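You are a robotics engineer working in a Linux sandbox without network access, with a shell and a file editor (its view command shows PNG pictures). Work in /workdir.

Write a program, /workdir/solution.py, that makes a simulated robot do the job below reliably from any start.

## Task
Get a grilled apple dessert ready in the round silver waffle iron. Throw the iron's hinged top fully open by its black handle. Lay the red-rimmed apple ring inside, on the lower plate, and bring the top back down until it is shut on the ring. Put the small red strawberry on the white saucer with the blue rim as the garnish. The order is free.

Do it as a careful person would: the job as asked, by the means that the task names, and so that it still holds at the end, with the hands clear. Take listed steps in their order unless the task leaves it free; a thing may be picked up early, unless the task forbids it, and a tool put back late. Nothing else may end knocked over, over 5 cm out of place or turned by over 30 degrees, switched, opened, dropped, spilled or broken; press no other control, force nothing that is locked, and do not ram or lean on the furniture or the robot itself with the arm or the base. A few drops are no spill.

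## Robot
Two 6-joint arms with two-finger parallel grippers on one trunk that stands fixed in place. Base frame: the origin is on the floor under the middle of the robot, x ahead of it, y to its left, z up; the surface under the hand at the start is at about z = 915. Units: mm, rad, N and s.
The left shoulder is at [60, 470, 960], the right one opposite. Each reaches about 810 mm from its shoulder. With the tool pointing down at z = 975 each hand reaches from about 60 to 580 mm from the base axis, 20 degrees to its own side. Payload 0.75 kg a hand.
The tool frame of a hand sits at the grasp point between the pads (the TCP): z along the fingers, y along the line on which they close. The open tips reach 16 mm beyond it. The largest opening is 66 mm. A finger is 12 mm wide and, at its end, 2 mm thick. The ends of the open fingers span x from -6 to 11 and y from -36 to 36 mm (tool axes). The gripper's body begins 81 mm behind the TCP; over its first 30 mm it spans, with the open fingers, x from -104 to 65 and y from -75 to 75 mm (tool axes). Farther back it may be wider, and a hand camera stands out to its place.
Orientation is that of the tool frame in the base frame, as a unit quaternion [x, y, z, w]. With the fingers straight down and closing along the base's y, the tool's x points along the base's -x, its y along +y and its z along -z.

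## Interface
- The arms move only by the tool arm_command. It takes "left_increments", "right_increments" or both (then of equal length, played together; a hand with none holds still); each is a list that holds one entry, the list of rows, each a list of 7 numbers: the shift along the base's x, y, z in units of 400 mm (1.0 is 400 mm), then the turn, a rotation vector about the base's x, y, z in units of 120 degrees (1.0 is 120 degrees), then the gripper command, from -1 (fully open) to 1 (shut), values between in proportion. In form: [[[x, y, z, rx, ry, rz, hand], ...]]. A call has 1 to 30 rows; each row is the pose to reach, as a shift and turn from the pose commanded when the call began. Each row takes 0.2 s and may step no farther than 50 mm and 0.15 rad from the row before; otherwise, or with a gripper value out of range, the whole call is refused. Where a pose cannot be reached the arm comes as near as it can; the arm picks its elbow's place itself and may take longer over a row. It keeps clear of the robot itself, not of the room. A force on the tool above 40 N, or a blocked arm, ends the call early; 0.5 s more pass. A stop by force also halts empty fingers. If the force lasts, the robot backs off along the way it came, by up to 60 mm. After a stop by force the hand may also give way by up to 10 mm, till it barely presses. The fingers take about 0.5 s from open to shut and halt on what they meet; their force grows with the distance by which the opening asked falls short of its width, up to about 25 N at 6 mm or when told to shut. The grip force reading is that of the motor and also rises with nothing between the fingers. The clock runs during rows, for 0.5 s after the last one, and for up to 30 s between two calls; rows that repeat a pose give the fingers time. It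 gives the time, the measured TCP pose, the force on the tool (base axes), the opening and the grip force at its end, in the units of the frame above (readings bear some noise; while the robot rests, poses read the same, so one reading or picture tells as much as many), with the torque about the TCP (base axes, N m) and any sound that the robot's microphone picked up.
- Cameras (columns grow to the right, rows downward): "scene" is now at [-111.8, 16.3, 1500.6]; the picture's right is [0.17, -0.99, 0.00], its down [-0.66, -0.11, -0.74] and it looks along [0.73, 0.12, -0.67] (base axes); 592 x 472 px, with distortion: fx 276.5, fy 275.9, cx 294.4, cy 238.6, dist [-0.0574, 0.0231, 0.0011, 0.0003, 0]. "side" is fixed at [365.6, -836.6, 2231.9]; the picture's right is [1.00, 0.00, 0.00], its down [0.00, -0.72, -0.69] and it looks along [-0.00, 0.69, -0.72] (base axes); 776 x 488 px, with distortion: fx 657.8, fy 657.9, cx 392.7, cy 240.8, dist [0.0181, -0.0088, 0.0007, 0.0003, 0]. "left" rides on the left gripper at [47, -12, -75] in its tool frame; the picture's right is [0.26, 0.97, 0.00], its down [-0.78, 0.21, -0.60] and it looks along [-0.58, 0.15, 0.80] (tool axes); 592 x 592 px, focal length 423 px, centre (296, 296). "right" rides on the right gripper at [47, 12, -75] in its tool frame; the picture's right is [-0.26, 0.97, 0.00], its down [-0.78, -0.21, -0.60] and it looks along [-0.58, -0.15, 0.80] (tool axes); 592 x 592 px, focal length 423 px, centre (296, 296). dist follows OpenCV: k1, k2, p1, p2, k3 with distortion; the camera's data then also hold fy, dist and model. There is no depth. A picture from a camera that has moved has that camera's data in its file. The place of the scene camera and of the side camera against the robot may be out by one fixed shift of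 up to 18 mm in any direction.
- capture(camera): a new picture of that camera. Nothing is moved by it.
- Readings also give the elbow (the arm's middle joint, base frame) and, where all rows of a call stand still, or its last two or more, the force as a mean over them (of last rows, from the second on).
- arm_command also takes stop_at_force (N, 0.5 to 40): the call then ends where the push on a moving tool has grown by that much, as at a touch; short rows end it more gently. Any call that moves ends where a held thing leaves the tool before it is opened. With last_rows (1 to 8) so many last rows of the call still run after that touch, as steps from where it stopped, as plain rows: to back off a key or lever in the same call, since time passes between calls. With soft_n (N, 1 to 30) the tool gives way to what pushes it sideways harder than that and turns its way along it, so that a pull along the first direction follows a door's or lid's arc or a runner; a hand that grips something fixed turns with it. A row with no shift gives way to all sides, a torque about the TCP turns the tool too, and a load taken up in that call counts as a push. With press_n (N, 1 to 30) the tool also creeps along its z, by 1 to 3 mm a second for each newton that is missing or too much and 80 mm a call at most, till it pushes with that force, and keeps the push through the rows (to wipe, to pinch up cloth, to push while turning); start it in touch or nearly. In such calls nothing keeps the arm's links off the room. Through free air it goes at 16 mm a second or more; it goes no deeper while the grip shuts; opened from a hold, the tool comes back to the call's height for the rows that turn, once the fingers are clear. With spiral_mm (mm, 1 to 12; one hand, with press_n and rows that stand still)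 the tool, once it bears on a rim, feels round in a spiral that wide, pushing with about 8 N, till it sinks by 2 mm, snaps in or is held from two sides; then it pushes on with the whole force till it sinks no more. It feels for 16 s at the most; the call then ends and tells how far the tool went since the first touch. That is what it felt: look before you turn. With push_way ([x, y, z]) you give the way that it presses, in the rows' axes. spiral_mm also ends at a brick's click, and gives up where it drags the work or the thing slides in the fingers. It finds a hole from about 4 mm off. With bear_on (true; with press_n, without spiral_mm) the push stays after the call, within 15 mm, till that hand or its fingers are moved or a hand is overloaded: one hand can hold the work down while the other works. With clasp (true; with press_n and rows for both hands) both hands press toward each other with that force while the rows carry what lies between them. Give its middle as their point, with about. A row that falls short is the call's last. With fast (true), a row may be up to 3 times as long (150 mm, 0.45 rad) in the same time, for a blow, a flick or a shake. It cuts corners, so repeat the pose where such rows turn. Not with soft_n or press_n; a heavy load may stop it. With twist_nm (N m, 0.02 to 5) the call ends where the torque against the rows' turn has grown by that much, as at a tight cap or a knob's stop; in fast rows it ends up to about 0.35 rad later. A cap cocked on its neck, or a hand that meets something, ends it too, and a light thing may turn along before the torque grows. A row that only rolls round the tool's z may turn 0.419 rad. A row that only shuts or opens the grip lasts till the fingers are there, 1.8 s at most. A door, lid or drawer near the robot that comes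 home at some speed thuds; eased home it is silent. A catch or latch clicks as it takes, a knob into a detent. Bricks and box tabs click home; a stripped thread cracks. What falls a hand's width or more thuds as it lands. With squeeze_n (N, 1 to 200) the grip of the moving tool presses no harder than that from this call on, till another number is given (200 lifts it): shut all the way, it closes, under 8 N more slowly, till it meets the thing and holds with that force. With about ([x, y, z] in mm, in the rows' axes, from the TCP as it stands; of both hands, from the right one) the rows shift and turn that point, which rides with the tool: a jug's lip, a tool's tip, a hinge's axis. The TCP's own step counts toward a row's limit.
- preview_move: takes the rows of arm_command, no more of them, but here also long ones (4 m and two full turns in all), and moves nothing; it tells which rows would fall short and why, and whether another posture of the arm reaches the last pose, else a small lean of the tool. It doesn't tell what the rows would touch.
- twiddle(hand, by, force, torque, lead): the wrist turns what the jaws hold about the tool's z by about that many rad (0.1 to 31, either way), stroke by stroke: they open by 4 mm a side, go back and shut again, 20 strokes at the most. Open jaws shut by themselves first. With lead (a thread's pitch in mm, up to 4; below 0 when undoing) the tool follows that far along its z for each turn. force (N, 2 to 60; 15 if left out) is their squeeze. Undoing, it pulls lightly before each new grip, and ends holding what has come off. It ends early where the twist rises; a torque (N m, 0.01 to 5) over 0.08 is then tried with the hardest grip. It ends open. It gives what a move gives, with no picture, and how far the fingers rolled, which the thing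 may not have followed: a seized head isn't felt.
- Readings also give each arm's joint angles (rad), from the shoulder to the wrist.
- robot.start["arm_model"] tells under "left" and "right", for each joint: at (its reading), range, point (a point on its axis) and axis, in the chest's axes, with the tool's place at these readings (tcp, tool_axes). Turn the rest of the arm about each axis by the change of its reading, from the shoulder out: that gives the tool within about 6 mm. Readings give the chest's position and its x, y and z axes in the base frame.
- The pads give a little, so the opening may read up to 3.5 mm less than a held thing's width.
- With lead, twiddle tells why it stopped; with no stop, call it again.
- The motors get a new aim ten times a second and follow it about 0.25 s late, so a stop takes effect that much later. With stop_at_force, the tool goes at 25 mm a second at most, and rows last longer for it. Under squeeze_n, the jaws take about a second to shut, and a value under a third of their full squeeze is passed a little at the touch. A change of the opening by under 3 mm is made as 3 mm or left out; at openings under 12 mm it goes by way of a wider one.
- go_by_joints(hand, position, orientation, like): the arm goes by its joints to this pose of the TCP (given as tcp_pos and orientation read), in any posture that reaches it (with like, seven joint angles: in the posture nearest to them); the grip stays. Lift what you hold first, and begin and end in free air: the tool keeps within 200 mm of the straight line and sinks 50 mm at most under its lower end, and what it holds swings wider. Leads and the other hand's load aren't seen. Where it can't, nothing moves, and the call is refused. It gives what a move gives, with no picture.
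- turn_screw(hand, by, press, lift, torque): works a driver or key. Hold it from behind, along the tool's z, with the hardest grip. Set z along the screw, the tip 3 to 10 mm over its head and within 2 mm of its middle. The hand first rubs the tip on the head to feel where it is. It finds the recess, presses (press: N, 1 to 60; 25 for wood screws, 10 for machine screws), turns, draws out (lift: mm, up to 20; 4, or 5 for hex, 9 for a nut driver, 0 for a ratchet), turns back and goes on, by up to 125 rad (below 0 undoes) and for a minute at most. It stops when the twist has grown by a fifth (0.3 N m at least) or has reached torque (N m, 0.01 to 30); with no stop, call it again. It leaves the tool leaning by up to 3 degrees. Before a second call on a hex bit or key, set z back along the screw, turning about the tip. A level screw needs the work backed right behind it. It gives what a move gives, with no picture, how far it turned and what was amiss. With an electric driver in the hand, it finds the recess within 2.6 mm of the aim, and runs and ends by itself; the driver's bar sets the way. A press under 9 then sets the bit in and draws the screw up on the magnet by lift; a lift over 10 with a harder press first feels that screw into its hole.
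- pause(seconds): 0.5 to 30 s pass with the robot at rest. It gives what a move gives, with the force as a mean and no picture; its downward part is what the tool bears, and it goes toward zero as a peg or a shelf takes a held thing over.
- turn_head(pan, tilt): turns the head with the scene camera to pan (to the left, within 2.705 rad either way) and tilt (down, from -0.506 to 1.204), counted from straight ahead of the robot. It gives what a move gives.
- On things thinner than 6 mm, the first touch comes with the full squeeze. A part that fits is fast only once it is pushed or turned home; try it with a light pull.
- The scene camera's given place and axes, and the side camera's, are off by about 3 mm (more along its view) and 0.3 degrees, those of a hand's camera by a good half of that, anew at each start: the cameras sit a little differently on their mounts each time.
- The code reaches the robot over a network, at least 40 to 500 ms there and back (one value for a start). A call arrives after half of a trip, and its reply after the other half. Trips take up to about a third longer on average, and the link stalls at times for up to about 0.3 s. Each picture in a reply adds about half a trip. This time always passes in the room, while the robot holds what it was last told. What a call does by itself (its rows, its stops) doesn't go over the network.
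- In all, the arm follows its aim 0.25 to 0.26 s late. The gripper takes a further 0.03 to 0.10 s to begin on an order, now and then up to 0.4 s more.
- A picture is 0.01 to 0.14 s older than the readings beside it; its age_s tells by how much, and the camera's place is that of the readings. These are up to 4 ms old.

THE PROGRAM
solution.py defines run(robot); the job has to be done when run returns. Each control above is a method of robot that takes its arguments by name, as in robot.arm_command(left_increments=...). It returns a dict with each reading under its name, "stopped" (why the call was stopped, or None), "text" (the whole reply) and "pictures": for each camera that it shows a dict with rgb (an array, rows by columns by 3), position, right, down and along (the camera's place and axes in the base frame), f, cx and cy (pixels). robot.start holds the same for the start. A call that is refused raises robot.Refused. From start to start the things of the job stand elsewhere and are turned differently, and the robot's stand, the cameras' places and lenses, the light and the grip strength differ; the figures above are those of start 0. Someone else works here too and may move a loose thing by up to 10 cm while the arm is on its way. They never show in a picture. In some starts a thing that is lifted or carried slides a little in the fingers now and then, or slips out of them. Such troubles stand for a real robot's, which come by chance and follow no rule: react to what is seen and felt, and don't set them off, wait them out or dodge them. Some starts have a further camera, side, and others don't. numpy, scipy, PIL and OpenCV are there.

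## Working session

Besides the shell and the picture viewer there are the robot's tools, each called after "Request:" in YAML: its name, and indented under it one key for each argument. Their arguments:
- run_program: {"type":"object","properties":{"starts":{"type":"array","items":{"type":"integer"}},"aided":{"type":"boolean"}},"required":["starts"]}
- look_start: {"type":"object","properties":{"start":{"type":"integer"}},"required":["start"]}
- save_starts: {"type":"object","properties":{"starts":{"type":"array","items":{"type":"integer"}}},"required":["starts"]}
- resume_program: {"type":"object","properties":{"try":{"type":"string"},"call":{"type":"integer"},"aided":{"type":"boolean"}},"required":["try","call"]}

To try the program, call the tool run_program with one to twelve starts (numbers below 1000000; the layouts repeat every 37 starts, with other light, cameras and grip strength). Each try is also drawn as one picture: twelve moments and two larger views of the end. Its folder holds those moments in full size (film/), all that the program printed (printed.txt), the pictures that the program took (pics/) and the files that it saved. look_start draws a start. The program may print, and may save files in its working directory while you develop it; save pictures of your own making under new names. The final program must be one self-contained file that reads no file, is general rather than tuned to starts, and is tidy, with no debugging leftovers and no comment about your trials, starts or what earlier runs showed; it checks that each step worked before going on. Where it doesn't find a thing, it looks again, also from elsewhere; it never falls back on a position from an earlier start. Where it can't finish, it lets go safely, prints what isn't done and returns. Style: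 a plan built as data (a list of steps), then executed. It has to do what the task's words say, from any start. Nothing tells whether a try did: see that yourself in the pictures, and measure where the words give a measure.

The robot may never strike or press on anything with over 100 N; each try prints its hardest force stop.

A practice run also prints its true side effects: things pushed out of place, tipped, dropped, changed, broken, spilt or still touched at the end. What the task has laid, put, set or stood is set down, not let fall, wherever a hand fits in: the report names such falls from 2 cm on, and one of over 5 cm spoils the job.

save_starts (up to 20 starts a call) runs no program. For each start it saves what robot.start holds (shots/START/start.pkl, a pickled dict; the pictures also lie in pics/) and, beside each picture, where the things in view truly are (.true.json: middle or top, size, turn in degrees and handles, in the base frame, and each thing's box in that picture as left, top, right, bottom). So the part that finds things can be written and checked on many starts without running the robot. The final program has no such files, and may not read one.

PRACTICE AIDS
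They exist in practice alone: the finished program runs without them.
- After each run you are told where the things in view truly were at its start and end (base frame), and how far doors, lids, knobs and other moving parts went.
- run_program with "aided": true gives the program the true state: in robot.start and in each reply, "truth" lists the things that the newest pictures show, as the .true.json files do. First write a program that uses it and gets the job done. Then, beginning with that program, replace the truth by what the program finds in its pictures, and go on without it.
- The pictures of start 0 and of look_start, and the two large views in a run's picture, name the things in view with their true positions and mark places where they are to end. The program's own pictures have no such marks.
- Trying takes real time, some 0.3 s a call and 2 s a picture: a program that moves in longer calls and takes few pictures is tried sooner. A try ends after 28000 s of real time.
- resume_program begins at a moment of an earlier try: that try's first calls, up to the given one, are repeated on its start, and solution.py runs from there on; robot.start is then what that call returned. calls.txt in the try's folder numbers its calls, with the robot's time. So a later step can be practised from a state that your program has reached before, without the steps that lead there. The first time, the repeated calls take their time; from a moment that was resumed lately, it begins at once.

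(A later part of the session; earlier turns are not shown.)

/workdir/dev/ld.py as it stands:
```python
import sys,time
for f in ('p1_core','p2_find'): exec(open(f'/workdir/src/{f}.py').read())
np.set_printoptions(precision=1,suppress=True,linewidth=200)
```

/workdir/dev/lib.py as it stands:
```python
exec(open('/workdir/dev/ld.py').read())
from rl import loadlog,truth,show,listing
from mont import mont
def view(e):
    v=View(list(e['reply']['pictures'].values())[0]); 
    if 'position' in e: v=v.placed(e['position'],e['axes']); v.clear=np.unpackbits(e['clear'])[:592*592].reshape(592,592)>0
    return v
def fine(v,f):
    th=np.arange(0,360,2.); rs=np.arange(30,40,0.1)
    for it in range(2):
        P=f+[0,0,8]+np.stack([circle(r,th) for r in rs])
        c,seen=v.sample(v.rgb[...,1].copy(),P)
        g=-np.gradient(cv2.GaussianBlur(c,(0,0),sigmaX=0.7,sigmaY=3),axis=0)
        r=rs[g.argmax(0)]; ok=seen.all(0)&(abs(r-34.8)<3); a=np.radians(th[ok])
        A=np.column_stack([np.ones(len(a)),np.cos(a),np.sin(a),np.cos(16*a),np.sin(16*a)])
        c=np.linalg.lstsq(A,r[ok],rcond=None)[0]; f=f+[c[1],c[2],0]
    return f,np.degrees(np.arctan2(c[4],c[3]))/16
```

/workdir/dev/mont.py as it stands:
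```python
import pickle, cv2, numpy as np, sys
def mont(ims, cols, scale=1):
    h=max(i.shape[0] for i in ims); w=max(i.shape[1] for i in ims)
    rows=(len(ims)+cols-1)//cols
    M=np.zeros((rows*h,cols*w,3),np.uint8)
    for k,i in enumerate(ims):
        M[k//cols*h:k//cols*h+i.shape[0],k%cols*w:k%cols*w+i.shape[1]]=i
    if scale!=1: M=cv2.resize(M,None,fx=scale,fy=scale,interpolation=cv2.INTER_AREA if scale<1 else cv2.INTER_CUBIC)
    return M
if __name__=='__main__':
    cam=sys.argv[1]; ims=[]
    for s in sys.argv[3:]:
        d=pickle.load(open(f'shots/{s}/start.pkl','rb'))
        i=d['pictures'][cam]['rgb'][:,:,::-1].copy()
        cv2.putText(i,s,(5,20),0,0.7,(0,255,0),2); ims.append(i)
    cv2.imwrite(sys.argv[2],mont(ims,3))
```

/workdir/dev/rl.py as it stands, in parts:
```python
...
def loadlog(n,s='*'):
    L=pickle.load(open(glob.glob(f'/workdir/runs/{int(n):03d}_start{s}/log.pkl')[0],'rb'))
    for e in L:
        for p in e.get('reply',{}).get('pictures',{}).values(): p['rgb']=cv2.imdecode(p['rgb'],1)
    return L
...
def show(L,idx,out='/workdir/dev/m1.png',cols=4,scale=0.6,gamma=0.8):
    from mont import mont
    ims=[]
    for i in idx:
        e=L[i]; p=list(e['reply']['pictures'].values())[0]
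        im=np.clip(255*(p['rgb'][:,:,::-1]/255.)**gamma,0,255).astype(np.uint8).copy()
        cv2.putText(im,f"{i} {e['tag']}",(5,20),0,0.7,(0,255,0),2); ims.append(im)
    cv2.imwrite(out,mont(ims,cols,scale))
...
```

```bash
cd /workdir/dev; python3 rl.py 12 0 | cut -c1-125 | sed 's/ B\[342,-53,939\] S\[342,-52,927\]//' | sed -n '8,175p'
```

```text
8 pic scene  lid -0.0 I[553,510,957] R[453,296,919] B[341,114,930] S[342,-52,927]
9 # search {'strawberry': array([342.7, 118. , 915. ])}
10 # garnish left 18
11 l  [ 312.  156. 1076.] err [-2.7  0.7 -1.5] F [-9. 12. -8.] w 65.9 
12 pic left look True [ 1.3  6.7  3.4  0.3 -0.2  0.1] lid -0.0 I[553,510,957] R[453,296,919] B[341,114,930] S[342,-52,927]
13 # close in [340.1 119.3 915. ]
14 l  [327. 136. 991.] err [ 0.2  0.2 -1. ] F [ 2. -1.  8.] w 65.9 
15 pic left look True [0.2 0.4 0.6 0.  0.1 0.1] lid -0.0 I[553,510,957] R[453,296,919] B[341,114,930] S[342,-52,927]
16 # close in [340.2 119.5 915. ]
17 l w 48.0 0.0 
18 l  [333. 129. 962.] err [-0.3  1.3 -1.7] F [ 2. -0.  6.] w 48.0 
19 l  [333. 129. 962.] err [-0.  -0.5  0.7] F [ 2. -2. -7.] w 48.0 
20 l  [339. 121. 934.] err [-1.4  1.3 -0.9] F [ 1. -1.  6.] w 48.0 
21 l  [339. 121. 934.] err [-0.2 -0.  -0.3] F [-8. 10. -1.] w 48.0 
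22 l w 29.2 3.2 
23 pic left berry held lid -0.0 R[453,296,919] B[341,113,930] S[342,-52,927]
24 l  [336. 124. 948.] err [-0.1  0.1 -1.1] F [ -0.   0. -10.] w 29.2 
25 l  [339. 121. 994.] err [-0.7  0.3 -0.5] F [  1.  -3. -10.] w 29.2 
26 l  [339. -35. 994.] err [-0.9  0.8 -3.1] F [-13.  25.  -9.] w 29.2 
27 pic left look True [ 1.1  1.   0.   0.1  0.  -0.2] lid -0.0 R[453,296,919] B[338,-43,987] S[342,-52,927]
28 # saucer [344.  -47.2 915. ]
29 l  [343. -45. 957.] err [-1.4  1.4 -6.7] F [-2.  4.  4.] w 29.2 
30 l  [343. -45. 957.] err [-0.7  0.5 -6.4] F [-12.  22.  -7.] w 29.2 
31 l  [343. -45. 957.] err [-0.1 -0.9  1.7] F [  6. -13.  -3.] w 29.2 
32 pic left over lid -0.0 R[453,296,919] B[342,-55,954]t1 S[342,-52,927]
33 l  [343. -45. 943.] err [-0.4  0.  -0.6] F [  7. -14.  13.] w 29.2 
34 pic left down lid -0.0 R[453,296,919]
35 l w 48.0 0.1 
36 l  [ 334.  -29. 1000.] err [ 0.7 -0.7 -0.4] F [ -1.   2. -10.] w 48.0 
37 l  [ 314.    8. 1085.] err [-0.2 -0.8  2.6] F [ 0. -1. -8.] w 48.0 
38 l  [ 220.  540. 1180.] err [0.7 0.5 2.9] F [ -6.  -5. -14.] w 48.0 
39 pic scene  lid -0.0 I[553,510,957] R[453,296,919]
40 # search {'saucer': array([344. , -48.3, 915. ])}
41 pic scene  lid -0.0 I[553,510,957] R[453,296,919]
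42 # search {'strawberry': array([342.5, -49.6, 924. ])}
43 pic scene  lid -0.0 I[553,510,957] R[453,296,919]
44 # search {'iron': array([549.1, 512.5,  -0.8])}
45 l  [ 304.  476. 1185.] err [-2.7  0.6  2.1] F [-10.   1. -12.] w 48.0 
46 l w 65.9 0.1 
47 pic left look True [-0.3 -0.4  0.4 -0.1 -0.1  0. ] lid -0.0 I[553,510,957] R[453,296,919]
48 # iron [array([550.1, 514.6,  -0.1]), np.float64(0.0)] [0.68, 0.19]
49 l  [ 346.  528. 1043.] err [ 0.2 -0.7  7.5] F [10.  6.  6.] w 65.9 
50 pic left look True [ 0.9 -0.4  0.6 -0.1  0.1  0. ] lid -0.0 I[553,510,957] R[453,296,919]
51 # button [2.7134271831950274]
52 l w 35.9 0.1 
53 l  [ 381.  520. 1015.] err [ 0.2 -0.5  3.5] F [-2.  2.  7.] w 35.9 
54 l  [ 381.  520. 1015.] err [-0.1 -1.7  2.5] F [ 2. -2.  7.] w 35.9 
55 l  [ 400.  516. 1000.] err [-0.4 -0.6  0. ] F [-13.  -3.  -2.] w 35.9 
56 l w 17.9 15.6 
57 pic left gripped lid -0.0 I[553,510,957] R[453,296,919]
58 l L [ 503.  516. 1200.] err [-0.4  0.5 -3. ] F [-17.  -4. -11.] w 17.9 
59 pic left swung 52.0 lid 50.9 I[553,510,957] R[453,296,919]
60 l w 23.0 0.2 
61 l L [ 501.  516. 1201.] err [ 0.9 -0.3 -0.2] F [14.  4.  4.] w 23.0 
62 pic left turned lid 52.1 I[553,510,957] R[453,296,919]
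63 l w 17.9 14.5 
64 pic left gripped lid 52.3 I[553,510,957] R[453,296,919]
65 l L [ 677.  515. 1247.] err [ 0.6  1.1 -0.6] F [-20.  -5.  -7.] w 17.6 
66 pic left swung 94.0 lid 93.1 I[553,510,957] R[453,296,919]
67 l w 36.3 0.0 
68 pic left released lid 93.1 I[553,510,957] R[453,296,919]
69 l  [ 648.  520. 1252.] err [ 2.1 -1.8 -2.4] F [21.  5.  9.] w 36.3 
70 l  [ 640.  522. 1253.] err [ 1.1  1.  -0. ] F [21.  4.  8.] w 36.3 
71 pic left look False [0. 0. 0. 0. 0. 0.] lid 93.1 I[553,510,957] R[453,296,919]
72 # bar [ 680.2  516.3 1246.2] 0.8473816
73 # angle 93.6 [0.1 2.  0. ]
74 l  [ 675.  517. 1247.] err [ 3.5  5.6 -7.4] F [-19.  -5. -11.] w 36.3 
75 l  [ 675.  517. 1247.] err [ 0.9  1.1 -2.8] F [24.  6.  9.] w 36.3 
76 l w 17.9 14.5 
77 pic left gripped lid 92.9 I[553,510,957] R[453,296,919]
78 l L [ 710.  517. 1242.] err [-0.2  0.4 -0.2] F [-24.  -6.  -3.] w 17.6 
79 pic left swung 101.5 lid 100.0 I[553,510,958] R[453,296,919]
80 l w 35.9 0.1 
81 pic left released lid 99.3 I[553,510,957] R[453,296,919]
82 l  [ 574.  541. 1266.] err [-1.1  0.8  0.2] F [14.  3.  5.] w 35.9 
83 l  [ 305.  475. 1185.] err [-1.6 -1.   1.4] F [12.  1. 11.] w 35.9 
84 l w 65.5 0.0 
85 pic left look True [-0.4  0.  -0.4  0.  -0.  -0.1] lid 99.3 I[553,510,957] R[453,296,919]
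86 # iron [array([554. , 514.6,   0.3]), np.float64(99.33333333333333)] [0.06, 0.72]
87 l  [ 309.  473. 1185.] err [-0.4  0.4 -1.7] F [-11.   1. -12.] w 65.5 
88 pic left look True [-0.2 -0.1  0.   0.  -0.  -0. ] lid 99.3 I[553,510,957] R[453,296,919]
89 # iron [array([553.7, 514.9,   0.3]), np.float64(99.77777777777777)] [0.11, 0.07, 0.06, 0.68]
90 # loaded None
91 l  [ 220.  540. 1180.] err [0.6 0.3 0.5] F [10.  3. 11.] w 65.5 
92 pic scene  lid 99.3 I[553,510,957] R[453,296,919]
93 # search {'ring': array([451.9, 300.1, 915. ])}
94 l  [ 402.  322. 1080.] err [-1.5  1.8 -1.8] F [-12.   7.  -6.] w 65.5 
95 pic left look True [ 0.1 -0.4  0.4  0.1  0.1 -0. ] lid 99.3 I[553,510,957] R[453,296,919]
96 # close in [453.3 300.4 915. ]
97 l  [421. 314. 992.] err [-4.1  0.6 -2.5] F [ 2. -2.  7.] w 65.5 
98 pic left look True [-0.4  0.3 -0.2  0.  -0.1  0. ] lid 99.3 I[553,510,957] R[453,296,919]
99 # close in [453.2 300.4 915. ]
100 l  [427. 317. 946.] err [-3.   0.9 -2.5] F [ 3. -2.  8.] w 65.5 
101 l  [427. 317. 934.] err [-2.3  1.1 -0.6] F [ 0.  0. 11.] w 65.5 
102 l  [432. 314. 934.] err [-3.5  2.5 -0.8] F [-15.   7.   4.] w 65.5 
103 l  [432. 314. 934.] err [-1.4  0.9 -0.8] F [-15.   8.   3.] w 65.5 
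104 l  [432. 314. 934.] err [-1.  -0.2 -1.1] F [-17.   7.   1.] w 65.5 
105 l  [432. 314. 934.] err [ 0.7  0.5 -0.7] F [-14.   4.  -2.] w 65.9 
106 pic left trial -32 lid 99.3 I[553,510,957] R[453,296,919]
107 l w 60.1 2.6 
109 # trial 60.1 60.1
110 l w 65.9 0.0 
111 l  [436. 314. 934.] err [-1.3  0.1 -1. ] F [-16.  10.   2.] w 65.9 
112 l  [436. 314. 934.] err [ 1.  -1.3 -0.3] F [-8.  3.  3.] w 65.9 
113 l  [436. 314. 934.] err [ 1.5 -0.5  1.9] F [ 1. -2. -8.] w 65.9 
114 l  [436. 314. 934.] err [-0.1 -0.2 -0.9] F [ 8. -2. 12.] w 65.9 
115 l w 62.0 3.1 
116 pic left ring held lid 99.3 I[553,510,957] R[454,296,919]
117 l  [432. 315. 947.] err [0.6 0.7 0.3] F [  0.  -0. -10.] w 61.2 
118 l  [ 435.  313. 1024.] err [-0.4  0.   0.6] F [ -1.   1. -10.] w 61.2 
119 l  [ 491.  512. 1025.] err [-0.3 -0.1 -2.8] F [-18.  -2.  -7.] w 61.2 
120 pic left look True [ 0.5 -0.3  0.1  0.   0.2 -0. ] lid 99.3 I[553,510,957] R[515,510,1009]
121 # button []
122 l  [ 531.  513. 1009.] err [-0.5 -0.  -2.8] F [-20.  -0.  -6.] w 61.2 
123 pic left over lid 99.3 I[553,510,957] R[554,510,992]t1
124 l  [531. 513. 995.] err [-0.6 -0.  -3.7] F [4. 1. 7.] w 61.2 
125 pic left down lid 99.3 I[553,510,957] R[553,510,977]t1
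126 l w 65.9 0.0 
127 l  [ 519.  512. 1053.] err [-0.  -1.   0.7] F [ -1.   0. -10.] w 65.9 
128 l  [ 519.  511. 1085.] err [-0.  -0.2 -0.8] F [-20.  -1. -10.] w 65.9 
129 l  [ 309.  473. 1185.] err [-0.3 -0.3  1.4] F [11.  0.  9.] w 65.9 
130 pic left look True [-0.1  0.3 -0.2 -0.1 -0.2  0. ] lid 99.3 I[553,510,957] R[553,510,970]
131 # iron [array([554.2, 514.8,   0.3]), np.float64(99.33333333333333)] [0.07, 0.73]
132 # loaded [541.4 513.1 976. ]
133 l  [ 309.  473. 1185.] err [-1.3 -0.7  1.3] F [8. 1. 8.] w 65.9 
134 pic left look True [-0.2  0.  -0.   0.  -0.  -0. ] lid 99.3 I[553,510,957] R[553,510,970]
135 # iron [array([554.2, 514.7,   0.3]), np.float64(99.33333333333333)] [0.07, 0.72]
136 l w 37.1 0.0 
137 l  [ 569.  542. 1268.] err [1.7 1.3 1.8] F [-16.  -4.  -9.] w 37.1 
138 l  [ 668.  525. 1250.] err [ 0.6  0.8 -2.1] F [-20.  -4.  -8.] w 37.1 
139 pic left look False [0. 0. 0. 0. 0. 0.] lid 99.3 I[553,510,957] R[553,510,970]
140 # bar [ 709.   516.6 1241.1] 0.8011155
141 # angle 99.3 [-0.4  1.  -1.7]
142 l  [ 704.  517. 1242.] err [ 2.   1.2 -2.8] F [-21.  -6. -10.] w 37.1 
143 l  [ 704.  517. 1242.] err [-0.2 -0.1 -2. ] F [27.  6.  8.] w 37.1 
144 l w 17.6 14.4 
145 pic left gripped lid 98.9 I[553,510,957] R[553,510,970]
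146 l L [ 505.  515. 1197.] err [ 2.5  0.3 -5.8] F [20.  3.  2.] w 14.4 
147 pic left swung 52.0 lid 50.5 I[553,510,957] R[553,510,970]
148 l w 24.2 1.7 
149 l L [ 507.  515. 1204.] err [ 0.1  0.7 -0.9] F [-17.  -4. -16.] w 23.8 
150 pic left turned lid 52.1 I[553,510,957] R[553,510,970]
151 l w 17.9 15.4 
152 pic left gripped lid 52.9 I[553,510,957] R[553,510,970]
153 l L [ 404.  515. 1002.] err [-0.5  0.2  1. ] F [ 5. -1.  5.] w 17.6 
154 pic left swung 0.5 lid 0.7 I[553,510,957] R[553,510,970]
155 l w 35.5 0.0 
156 pic left released lid -0.0 I[553,510,957] R[553,510,970]
157 l  [ 350.  527. 1045.] err [ 0.  -1.4  5. ] F [  4.  -1. -12.] w 35.5 
158 l  [ 309.  473. 1185.] err [-0.2 -1.2  1. ] F [-11.   0. -15.] w 35.5 
159 l w 65.5 0.2 
160 pic left look True [-0.3  0.  -0.1 -0.  -0.  -0. ] lid -0.0 I[553,510,957] R[553,510,970]
161 # iron [array([549.8, 514.4,  -0.1]), np.float64(0.0)] [0.68, 0.19]
162 l  [ 220.  540. 1180.] err [ 1.7  0.7 -0.4] F [10.  2. 11.] w 65.5 
163 pic scene  lid -0.0 I[553,510,957] R[553,510,970]
164 # search {'saucer': array([343.8, -48.2, 915. ])}
165 pic scene  lid -0.0 I[553,510,957] R[553,510,970]
166 # search {'strawberry': array([342.3, -49.5, 924. ])}
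```

```bash
cd /workdir/dev; python3 rl.py 12 4 | cut -c1-135 | sed -E 's/ B\[47[0-9],-25[0-9],939\] S\[[-0-9,]*\]//; s/array|np.float64//g' | sed -n '40,330p' | grep -vE "look True|pic scene" | cut -c1-105 | head -230
```

```text
41 # search {'strawberry': None}
42 l  [ 320.  600. 1185.] err [ 0.2 -1.6 -0.4] F [-12.  -7. -14.] w 66.0 
44 # search {'strawberry': None}
45 l  [ 320.  400. 1185.] err [0.8 0.3 0.5] F [-10.   4. -12.] w 66.0 
47 # search {'strawberry': None}
48 l  [ 315.  205. 1185.] err [ 0.2 -1.3  0.5] F [-14.  15. -19.] w 66.0 
50 # search {'strawberry': None}
51 l  [ 238.  149. 1185.] err [ 1.8 -3.1 -1.7] F [ 1. -0.  2.] w 66.0 
53 # search {'strawberry': None}
54 l  [ 220.  540. 1180.] err [-2.3 -3.1  2. ] F [ -7.  -5. -11.] w 66.0 
55 r w 65.8 0.1 
56 r  [ 320. -600. 1185.] err [0.1 0.1 1.5] F [ -9.   6. -12.] w 65.8 
58 # search {'strawberry': None}
59 r  [ 320. -400. 1185.] err [ 1.  -1.   0.9] F [-10.  -4. -10.] w 65.8 
61 # search {'strawberry': None}
62 r  [ 316. -204. 1185.] err [-0.8 -0.5  0.8] F [-10. -12. -16.] w 65.8 
64 # search {'strawberry': ([ 476.6, -255.6,  924. ])}
65 r  [ 220. -540. 1180.] err [1.6 1.8 2.6] F [-2.  3. -3.] w 65.8 
67 # search {'iron': ([600.7, 359.6,  -0.8])}
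68 l  [ 355.  323. 1185.] err [-0.1  2.7 -0.4] F [-12.   9. -14.] w 66.0 
70 # iron [([599.2, 360.7,  -0.2]), (0.0)] [0.66, 0.15]
71 l  [ 394.  356. 1043.] err [-1.5 -1.5  3. ] F [ 11. -10.   5.] w 66.0 
73 # button [5.9250516700469245, 561.2818174874457]
74 l w 36.1 0.0 
75 l  [ 430.  359. 1015.] err [-3.2 -1.7  1.7] F [-12.   4.  -1.] w 36.1 
76 l  [ 430.  359. 1015.] err [-0.9 -1.4  2.3] F [-7.  4.  1.] w 36.1 
77 l  [ 449.  361. 1000.] err [-0.8 -0.8 -0.3] F [-12.   4.   1.] w 36.1 
78 l w 17.8 15.9 
79 pic left gripped lid -0.0 I[603,360,957] R[391,211,919]
80 l L [ 552.  360. 1200.] err [-0.4  0.4 -3. ] F [-22.   7. -15.] w 17.8 
81 pic left swung 52.0 lid 50.8 I[603,360,957] R[391,211,919]
82 l w 23.1 1.0 
83 l L [ 550.  361. 1199.] err [ 2.  -2.4 -4.9] F [2. 0. 5.] w 23.1 
84 pic left turned lid 51.2 I[603,360,957] R[391,211,919]
85 l w 17.8 13.3 
86 pic left gripped lid 51.2 I[603,360,957] R[391,211,919]
87 l L [ 726.  360. 1245.] err [-0.7 -1.4  0.7] F [-22.   4.  -4.] w 15.0 
88 pic left swung 94.0 lid 91.2 I[603,360,957] R[391,211,919]
89 l w 35.4 0.2 
90 pic left released lid 91.8 I[603,360,957] R[391,211,919]
91 l  [ 697.  358. 1238.] err [ 1.9 -0.4 -0.6] F [24. -5.  3.] w 35.9 
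92 l  [ 689.  357. 1236.] err [ 0.8  0.5 -0.6] F [23. -4.  3.] w 35.9 
93 pic left look False [0. 0. 0. 0. 0. 0.] lid 91.9 I[603,360,957] R[391,211,919]
94 # bar [ 726.6  360.2 1246.5] 0.6810275
95 # angle 93.0 [ 0.1 -0.   0.1]
96 l  [ 722.  360. 1245.] err [ 0.4 -2.2 -5.5] F [-24.   5.  -5.] w 35.9 
97 l  [ 722.  360. 1245.] err [ 1.  -1.4 -4. ] F [-19.   4.  -4.] w 35.9 
98 l  [ 722.  360. 1245.] err [-1.5 -0.2  3.3] F [ 5.  1. -7.] w 35.9 
99 l  [ 722.  360. 1245.] err [ 1.2 -0.4 -1.6] F [-23.   4.  -6.] w 35.9 
100 l w 17.8 12.3 
101 pic left gripped lid 93.2 I[603,360,957] R[391,211,919]
102 l L [ 759.  360. 1240.] err [ 0.8 -0.4 -2.7] F [-27.   3.  -0.] w 17.8 
103 pic left swung 101.5 lid 100.0 I[603,360,958]t1 R[391,211,919]
104 l w 35.4 0.1 
105 pic left released lid 100.0 I[603,360,958]t1 R[391,211,919]
106 l  [ 624.  350. 1206.] err [-3.6  5.8 13.1] F [17. -3.  7.] w 36.5 
107 l  [ 354.  322. 1185.] err [-1.9 -4.  -3.8] F [13. -9. 12.] w 35.9 
108 l w 66.0 0.0 
110 # iron [([606.1, 372.1,   5.1]), (68.0)] [0.07, 0.39]
111 l w 35.0 0.0 
112 l  [ 484.  358. 1195.] err [ 0.3  0.6 -1.2] F [ 1. -2.  7.] w 35.0 
113 l  [ 583.  369. 1220.] err [-0.1  0.9 -0.5] F [-14.   4.  -6.] w 35.0 
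114 pic left look False [0. 0. 0. 0. 0. 0.] lid 63.1 I[603,360,957] R[391,211,919]
115 # bar [ 599.3  359.4 1220.8] 0.7374398
116 # angle 61.8 [  0.3 -12.1   1.7]
117 l  [ 594.  368. 1218.] err [-0.   1.4 -0.1] F [-15.   4.  -3.] w 35.0 
118 l w 17.8 13.4 
119 pic left gripped lid 63.2 I[603,360,957] R[391,211,919]
120 l L [ 733.  371. 1247.] err [ 1.1 -1.8 -2.9] F [-24.   3.  -6.] w 17.2 
121 pic left swung 94.0 lid 94.2 I[603,360,957] R[391,211,919]
122 l w 36.1 0.0 
123 pic left released lid 94.7 I[603,360,957] R[391,211,919]
124 l  [ 704.  368. 1239.] err [ 1.2 -2.2 -5.1] F [25. -6.  4.] w 36.3 
125 l  [ 696.  367. 1237.] err [-0.3 -1.  -2.8] F [24. -5.  4.] w 36.3 
126 pic left look False [0. 0. 0. 0. 0. 0.] lid 94.8 I[603,360,957] R[391,211,919]
127 # bar [ 734.5  360.2 1243.5] 0.76607287
128 # angle 92.9 [  2.  -23.2  -2.9]
129 l  [ 730.  360. 1242.] err [ 0.9 -0.1 -2.5] F [-24.   4.  -6.] w 36.3 
130 l w 17.8 13.3 
131 pic left gripped lid 95.1 I[603,360,957] R[391,211,919]
132 l L [ 767.  363. 1237.] err [ 1.1 -2.6 -3.4] F [-27.   2.  -1.] w 17.8 
133 pic left swung 101.5 lid 100.0 I[605,360,960]t3 R[391,211,919]
134 l w 35.4 0.1 
135 pic left released lid 100.0 I[605,360,960]t3 R[391,211,919]
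136 l  [ 632.  348. 1203.] err [-4.9  7.2 18.1] F [15. -2.  7.] w 36.5 
137 l  [ 366.  310. 1185.] err [-0.4 -3.1 -5.1] F [ 5. -4.  1.] w 35.9 
138 l w 65.8 0.0 
140 # iron [([604.3, 371.6,   4.9]), (66.44444444444444)] [0.1, 0.37]
141 l w 34.8 0.1 
142 l  [ 477.  350. 1192.] err [ 0.8  2.7 -0.4] F [ 1. -4.  6.] w 34.8 
143 l  [ 575.  360. 1216.] err [2.1 0.9 1. ] F [-15.   5.  -4.] w 34.8 
144 pic left look False [0. 0. 0. 0. 0. 0.] lid 61.4 I[603,360,957] R[391,211,919]
145 # bar [ 595.6  357.9 1218.7] 0.65093625
146 # angle 61.2 [  0.7 -12.9   0.9]
147 l  [ 590.  367. 1217.] err [0.8 0.6 0.3] F [-16.   4.  -6.] w 34.8 
148 l w 17.6 13.7 
149 pic left gripped lid 61.6 I[603,360,957] R[391,211,919]
150 l L [ 731.  369. 1246.] err [-0.7 -1.1 -0.5] F [-24.   3.  -3.] w 15.0 
151 pic left swung 94.0 lid 92.6 I[603,360,957] R[391,211,919]
152 l w 35.9 0.1 
153 pic left released lid 93.6 I[603,360,957] R[391,211,919]
154 l  [ 703.  366. 1238.] err [ 3.2 -4.1 -5.4] F [25. -6.  4.] w 35.9 
155 l  [ 695.  366. 1237.] err [ 1.5 -3.4 -3.7] F [24. -4.  3.] w 35.9 
156 pic left look False [0. 0. 0. 0. 0. 0.] lid 94.1 I[603,360,957] R[391,211,919]
157 # bar [ 732.6  359.5 1244.5] 0.78067327
158 # angle 92.9 [  1.9 -22.9  -1.9]
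159 l  [ 728.  360. 1243.] err [ 1.2  1.4 -3.2] F [-24.   5.  -4.] w 35.9 
160 l  [ 728.  360. 1243.] err [-1.2 -1.8  1.2] F [19. -4. -1.] w 35.9 
161 l w 17.8 13.2 
162 pic left gripped lid 94.5 I[603,360,957] R[391,211,919]
163 l L [ 765.  362. 1238.] err [-0.1 -4.  -4.3] F [-28.   3.   0.] w 17.8 
164 pic left swung 101.5 lid 100.0 I[604,360,960]t2 R[391,211,919]
165 l w 35.6 0.1 
166 pic left released lid 100.0 I[605,360,960]t3 R[391,211,919]
167 l  [ 630.  348. 1204.] err [-5.5  6.6 16.7] F [15. -1.  9.] w 36.7 
168 l  [ 364.  311. 1185.] err [ 0.3 -4.  -5.2] F [15. -9. 13.] w 35.9 
169 l w 65.8 0.0 
171 # iron [([598.5, 360.2,  -0.2]), (0.0)] [0.64, 0.2]
172 l  [ 394.  356. 1043.] err [-2.5  1.3 -3.7] F [ 10. -11.   4.] w 65.8 
174 # button [6.2727464322637925, 504.6204473275855]
175 l w 35.2 0.1 
176 l  [ 429.  359. 1015.] err [-1.7  0.2  0.8] F [-12.   5.  -2.] w 35.2 
177 l  [ 449.  360. 1000.] err [-1.1  1.4  0.4] F [-12.   6.  -2.] w 35.2 
178 l w 17.8 12.5 
179 pic left gripped lid -0.0 I[603,360,957] R[391,211,919]
180 l L [ 551.  360. 1200.] err [-1.1  1.5 -2.1] F [-22.   8. -14.] w 17.8 
181 pic left swung 52.0 lid 50.6 I[603,360,957] R[391,211,919]
182 l w 23.1 0.5 
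183 l L [ 550.  360. 1199.] err [ 1.2 -2.2 -8.2] F [2. 1. 4.] w 23.1 
184 pic left turned lid 48.8 I[603,360,957] R[391,211,919]
185 l w 14.7 12.9 
186 pic left gripped lid 48.8 I[603,360,957] R[391,211,919]
187 l L [ 727.  336. 1243.] err [ 0.4 12.2  4.9] F [-21.   8.  -2.] w 13.4 
188 pic left swung 94.0 lid 88.3 I[611,365,958]y-98.0 R[391,211,919]
189 l w 36.1 0.1 
190 pic left released lid 88.3 I[611,365,957]y-98.0 R[391,211,919]
191 l  [ 698.  334. 1236.] err [ 1.4  0.6 -3.2] F [25. -4.  4.] w 36.3 
192 l  [ 691.  334. 1234.] err [ 0.6  0.9 -2.1] F [23. -4.  3.] w 36.5 
193 pic left look False [0. 0. 0. 0. 0. 0.] lid 86.1 I[611,365,957]y-98.0 R[391,211,919]
194 # bar [ 710.7  349.9 1248.5] 0.5546939
195 # angle 89.6 [-0.1 -9.9  1.5]
196 l  [ 706.  351. 1247.] err [ 0.4 -1.3 -6.4] F [-22.   4.  -6.] w 36.3 
197 l  [ 706.  351. 1247.] err [ 1.6  0.1 -3. ] F [-21.   5.  -6.] w 36.3 
198 l w 17.8 13.5 
199 pic left gripped lid 87.2 I[611,365,957]y-98.0 R[391,211,919]
200 l L [ 758.  349. 1241.] err [-0.2 -4.3  0. ] F [-25.   2.  -0.] w 17.6 
201 pic left swung 101.5 lid 98.2 I[611,365,957]y-98.0 R[391,211,919]
202 l w 35.4 0.1 
203 pic left released lid 100.0 I[611,365,957]y-98.0 R[391,211,919]
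204 l  [ 623.  340. 1207.] err [-0.7 -6.2 -0.8] F [18. -6.  2.] w 35.4 
205 l  [ 353.  321. 1185.] err [-2.6 -1.1 -2.4] F [14. -9. 12.] w 35.4 
206 l w 65.6 0.1 
208 # iron [([612.9, 365.5,  -7.7]), (98.22222222222223)] [0.09, 0.65]
209 l  [ 365.  359. 1185.] err [-0.5 -2.  -0. ] F [14. -7. 13.] w 65.6 
211 # iron [([612.8, 365.3,  -7.7]), (97.55555555555556)] [0.12, 0.69]
212 # loaded None
213 l  [ 220.  540. 1180.] err [-1.4 -1.7  1.9] F [10.  3. 10.] w 65.6 Traceback (most recent call last):
  File "/workdir/dev/rl.py", line 35, in <module>
    L=loadlog(sys.argv[1],sys.argv[2]); listing(L,*[int(x) for x in sys.argv[3:]])
                                        ~~~~~~~^^^^^^^^^^^^^^^^^^^^^^^^^^^^^^^^^^^
  File "/workdir/dev/rl.py", line 21, in listing
    elif e['kind']=='capture': print(i,'pic',e['args']['camera'],e['tag'],*((e['ok'],e['jump']) if 'ok' in e else ()),tstr(e))
                                                                                                                      ~~~~^^^
  File "/workdir/dev/rl.py", line 15, in tstr
    if n in T: o.append(k+str([int(x) for x in T[n]['centre']]).replace(' ','')+(f"t{T[n]['tilt']}" if T[n].get('tilt') else '')+(f"y{T[n]['yaw']}" if k=='I' and T[n]['yaw']!=-90 else ''))
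                                               ~~~~^^^^^^^^^^
KeyError: 'centre'
```

```bash
cd /workdir/dev; sed -i "s/if n in T: o.append/if n in T and 'centre' in T[n]: o.append/" rl.py; python3 - <<'E'
exec(open("lib.py").read())
L=loadlog(12,4); show(L,[79,81,84,86,88,90,101,103,105,133,135,40],cols=4,scale=0.6,gamma=0.6)
E
```

```text
(no output)
```

View /workdir/dev/m1.png

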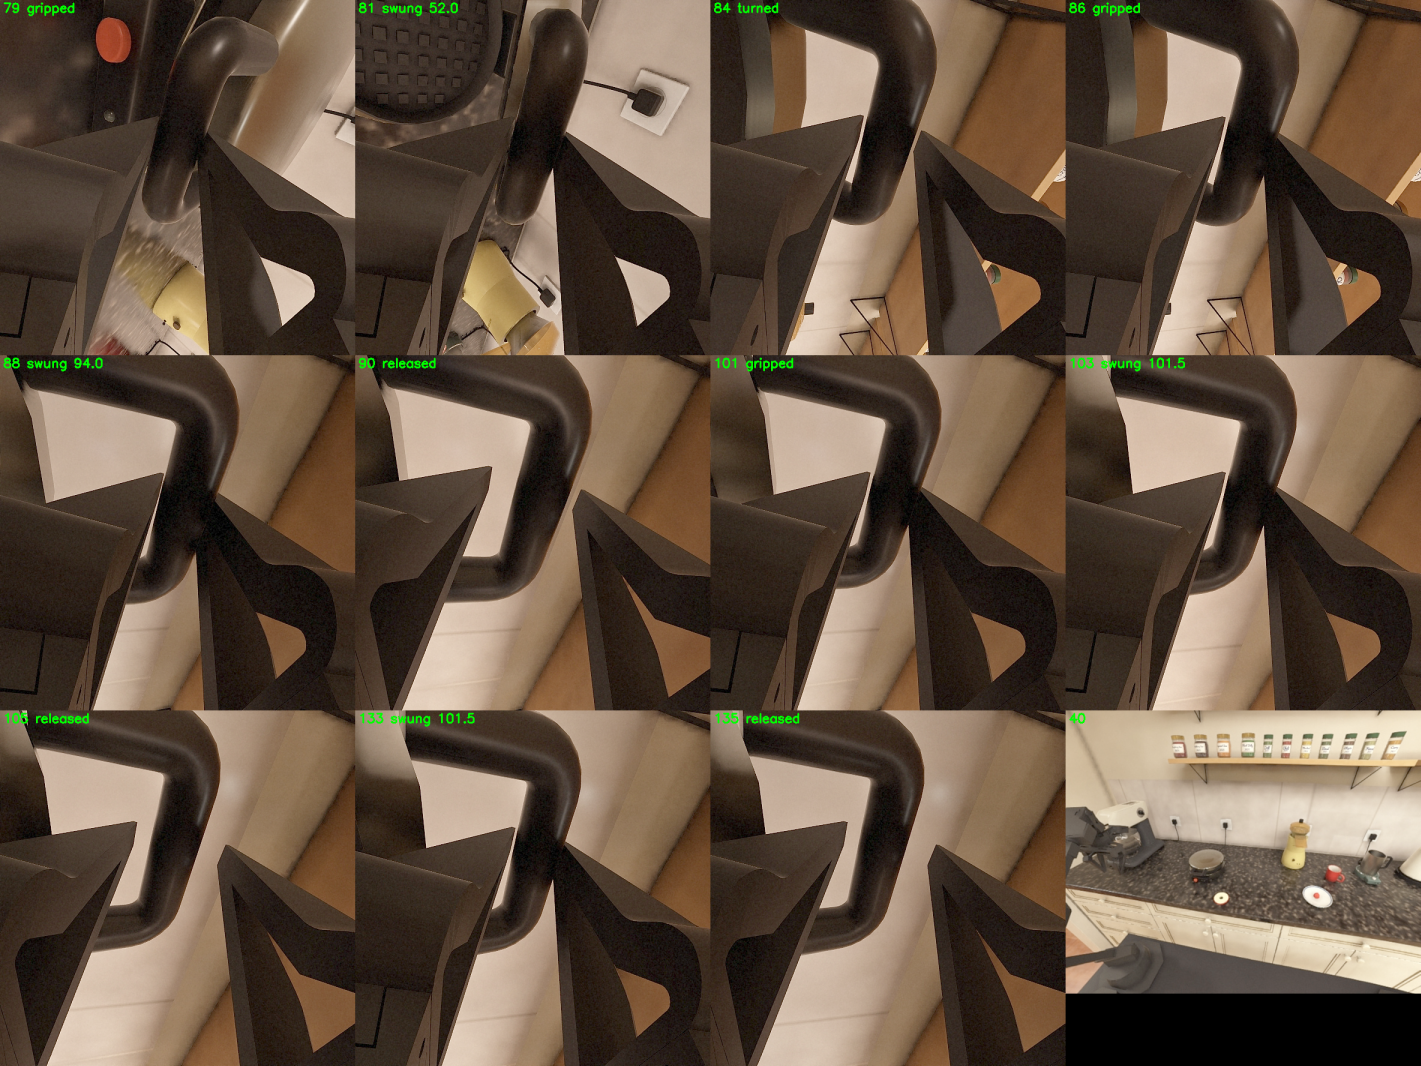

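```bash
cd /workdir/dev; python3 rl.py 12 15 | grep -E "# (button|iron)" | head -4;  python3 rl.py 12 19 | grep -E "# (button|iron)" | head -4; python3 rl.py 12 19 | sed -E 's/ B\[366[-0-9,]*\] S\[[-0-9,]*\]//; s/array|np.float64//g; s/lid 99.. I[^ ]* //' | awk '/loaded None/{f=1} f' | grep -vE "look True|pic scene" | cut -c1-105 | head -95
```

```text
44 # iron [array([555.3, 214. ,  -0.1]), np.float64(0.0)] [0.68, 0.16]
47 # button [280.74951164174354]
53 # iron [array([556.1, 214.3,   0.1]), np.float64(0.0)] [0.68, 0.16]
56 # button []
44 # iron [array([544.5, 259. ,  -0.2]), np.float64(0.0)] [0.68, 0.18]
47 # button [337.21277898982635, 458.8632792040571]
53 # iron [array([544.1, 259. ,  -0.4]), np.float64(0.0)] [0.67, 0.17]
56 # button [4.787713547778512, 337.8316780602513]
94 # loaded None
95 l  [ 220.  540. 1180.] err [-3.2  1.6  2.1] F [ -6.  -4. -15.] w 65.9 
97 # search {'ring': ([ 447.7, -133.9,  915. ])}
98 r  [ 390. -184. 1075.] err [-0.6 -0.2 -0.8] F [-10.  -9.  -5.] w 65.9 
100 # close in [ 448.4 -133.8  915. ]
101 r  [ 414. -164.  990.] err [-1.6  1.2  0.5] F [1. 2. 6.] w 65.9 
103 # close in [ 448.5 -133.9  915. ]
104 r w 1.0 0.1 
105 r  [ 438. -124.  951.] err [-1.1 -1.3 -2.3] F [-11. -10.   0.] w 1.0 
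106 r  [ 438. -124.  951.] err [-0.9  0.2 -2. ] F [-12. -10.  -3.] w 1.0 
107 r L [ 438. -124.  935.] err [0.2 0.7 4.5] F [ 4.  4. 14.] w 1.0 
108 pic right pressed R[454,-133,919]
109 r L [379.  -8. 935.] err [ 3.5 -1.3  5.2] F [ -8. -17.   2.] w 1.0 
110 pic right slid R[399,-19,919]
111 r  [379.  -8. 975.] err [-0.5  0.4 -0.8] F [ 1.  1. -8.] w 1.0 
112 r  [ 363.  -32. 1085.] err [ 0.1  0.1 -1.1] F [ 1.  1. -7.] w 1.0 
113 r  [ 220. -540. 1180.] err [ 0.3 -0.4  3.9] F [ -6.   4. -11.] w 1.0 
115 # search {'ring': ([392.2, -18.4, 915. ])}
116 l  [ 345.   51. 1080.] err [-4.8 -0.2 -3.3] F [-13.  21. -13.] w 65.9 
118 # close in [392.8 -18.3 915. ]
119 l  [373.  11. 992.] err [ 0.4  1.6 -2.1] F [-15.  20.  -6.] w 65.9 
121 # close in [392.8 -18.3 915. ]
122 l  [380.   9. 946.] err [-2.5  0.6 -2.9] F [ 3. -6.  7.] w 65.9 
123 l  [380.   9. 934.] err [ 0.1  1.1 -1.6] F [ 6. -8. 13.] w 65.9 
124 l  [382.   5. 934.] err [-3.   0.7 -1.6] F [-4.  6.  5.] w 65.9 
125 l  [382.   5. 934.] err [ 1.1  0.1 -1.3] F [-5.  8.  2.] w 65.9 
126 l  [382.   5. 934.] err [ 0.8 -0.1 -1.3] F [-6.  9. -1.] w 65.9 
127 l  [382.   5. 934.] err [-0.9 -0.  -1.5] F [-14.  18.  -4.] w 65.9 
128 pic left trial -65 R[397,-18,919]
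129 l w 58.6 4.3 
131 # trial 58.6 58.6
132 l w 65.4 0.1 
133 l  [384.  -1. 934.] err [-0.7  1.  -0.2] F [-16.  23.  -4.] w 65.4 
134 l w 61.9 3.7 
135 pic left ring held R[397,-21,919]
136 l  [382.   1. 948.] err [-0.   0.4 -0.8] F [-3.  2. -9.] w 61.9 
137 l  [ 366.   24. 1024.] err [ 0.  -0.3  1.4] F [-2.  4. -9.] w 61.9 
138 l  [ 490.  269. 1025.] err [ -66.3 -127.9   -0.4] F [ 2. -3.  1.] w 38.2 stopped in row 8 (left hand)
139 # TROUBLE the left arm was stopped: stopped in row 8 (left hand): the held thing left the tool; the c
140 l w 57.9 0.1 
141 l  [ 413.  151. 1093.] err [ 1.6 -0.5 11.7] F [ -3.   2. -11.] w 57.9 
142 r w 21.0 0.1 
143 l  [ 305.  219. 1185.] err [ 1.  -1.6  9.2] F [ 3. -3. -4.] w 57.9 
144 l w 65.9 0.1 
146 # iron [([551. , 259.4,   0.2]), (98.88888888888889)] [0.06, 0.71]
147 # loaded None
148 l  [ 220.  540. 1180.] err [ 3.4 -0.3  9.9] F [-2. -2. -2.] w 65.9 
150 # search {'ring': None}
151 l  [ 320.  600. 1185.] err [ 1.8 -0.9  7.2] F [-11.  -7. -14.] w 65.9 
153 # search {'ring': None}
154 l  [ 320.  400. 1185.] err [-0.9  2.3  8.8] F [-11.   5. -15.] w 65.9 
156 # search {'ring': None}
157 l  [ 315.  205. 1185.] err [1.8 0.6 9.2] F [-13.  14. -19.] w 65.9 
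159 # search {'ring': None}
160 l  [ 239.  149. 1185.] err [ 2.6 -0.2 11.4] F [ 1. -1.  5.] w 65.9 
162 # search {'ring': None}
163 l  [ 220.  540. 1180.] err [ 1.1 -3.   9.4] F [ -6.  -5. -11.] w 65.9 
164 r w 65.4 0.0 
165 r  [ 320. -600. 1185.] err [-2.   1.2  1.8] F [-10.   6.  -9.] w 65.4 
167 # search {'ring': None}
168 r  [ 320. -400. 1185.] err [1.  0.1 2.3] F [-10.  -3. -11.] w 65.4 
170 # search {'ring': None}
171 r  [ 315. -205. 1185.] err [ 0.5  0.9 -0.2] F [-11. -12. -15.] w 65.4 
173 # search {'ring': None}
174 r  [ 238. -147. 1185.] err [0.5 1.1 0.1] F [ -7. -13. -14.] w 65.4 
176 # search {'ring': None}
177 r  [ 220. -540. 1180.] err [-1.8  2.6  1.8] F [-5.  3. -8.] w 65.4 
179 # search {'ring': None}
180 # TROUBLE the ring can't be found
181 l  [ 306.  218. 1185.] err [1.1 1.4 9.3] F [ -8.  13. -15.] w 65.9 
183 # iron [([551.6, 259.4,   0.3]), (99.11111111111111)] [0.06, 0.68]
184 # loaded None
185 l  [ 220.  540. 1180.] err [ 0.7 -2.6 10.4] F [ -5.  -4. -14.] w 65.9 
187 # search {'ring': None}
188 l  [ 320.  600. 1185.] err [ 1.5 -1.9  9. ] F [-11.  -7. -16.] w 65.9 
190 # search {'ring': None}
191 l  [ 320.  400. 1185.] err [ 2.3  3.1 10. ] F [-11.   5. -15.] w 65.9 
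193 # search {'ring': None}
194 l  [ 315.  205. 1185.] err [2.2 1.5 9.2] F [-12.  13. -18.] w 65.9 
196 # search {'ring': None}
197 l  [ 238.  149. 1185.] err [2.6 0.2 8.1] F [ 4. -5.  9.] w 65.9 
199 # search {'ring': None}
200 l  [ 220.  540. 1180.] err [ 1.9 -3.6 10. ] F [ -7.  -5. -11.] w 65.9 
201 r  [ 320. -600. 1185.] err [-0.7  2.1  0.7] F [ -9.   5. -12.] w 65.4 
203 # search {'ring': None}
204 r  [ 320. -400. 1185.] err [ 1.2 -1.3  0.8] F [-10.  -3. -12.] w 65.4 
206 # search {'ring': None}
207 r  [ 315. -205. 1185.] err [ 1.4 -0.5  0.1] F [-11. -11. -15.] w 65.4 
209 # search {'ring': None}
210 r  [ 238. -147. 1185.] err [ 0.7  0.4 -0.2] F [ -6. -12. -11.] w 65.4 
212 # search {'ring': None}
213 r  [ 220. -540. 1180.] err [-1.7  3.1  2.6] F [-6.  4. -9.] w 65.4 
215 # search {'ring': None}
216 # TROUBLE the ring can't be found
217 l  [ 307.  218. 1185.] err [1.5 2.4 9.6] F [-10.  12. -16.] w 65.9 
```

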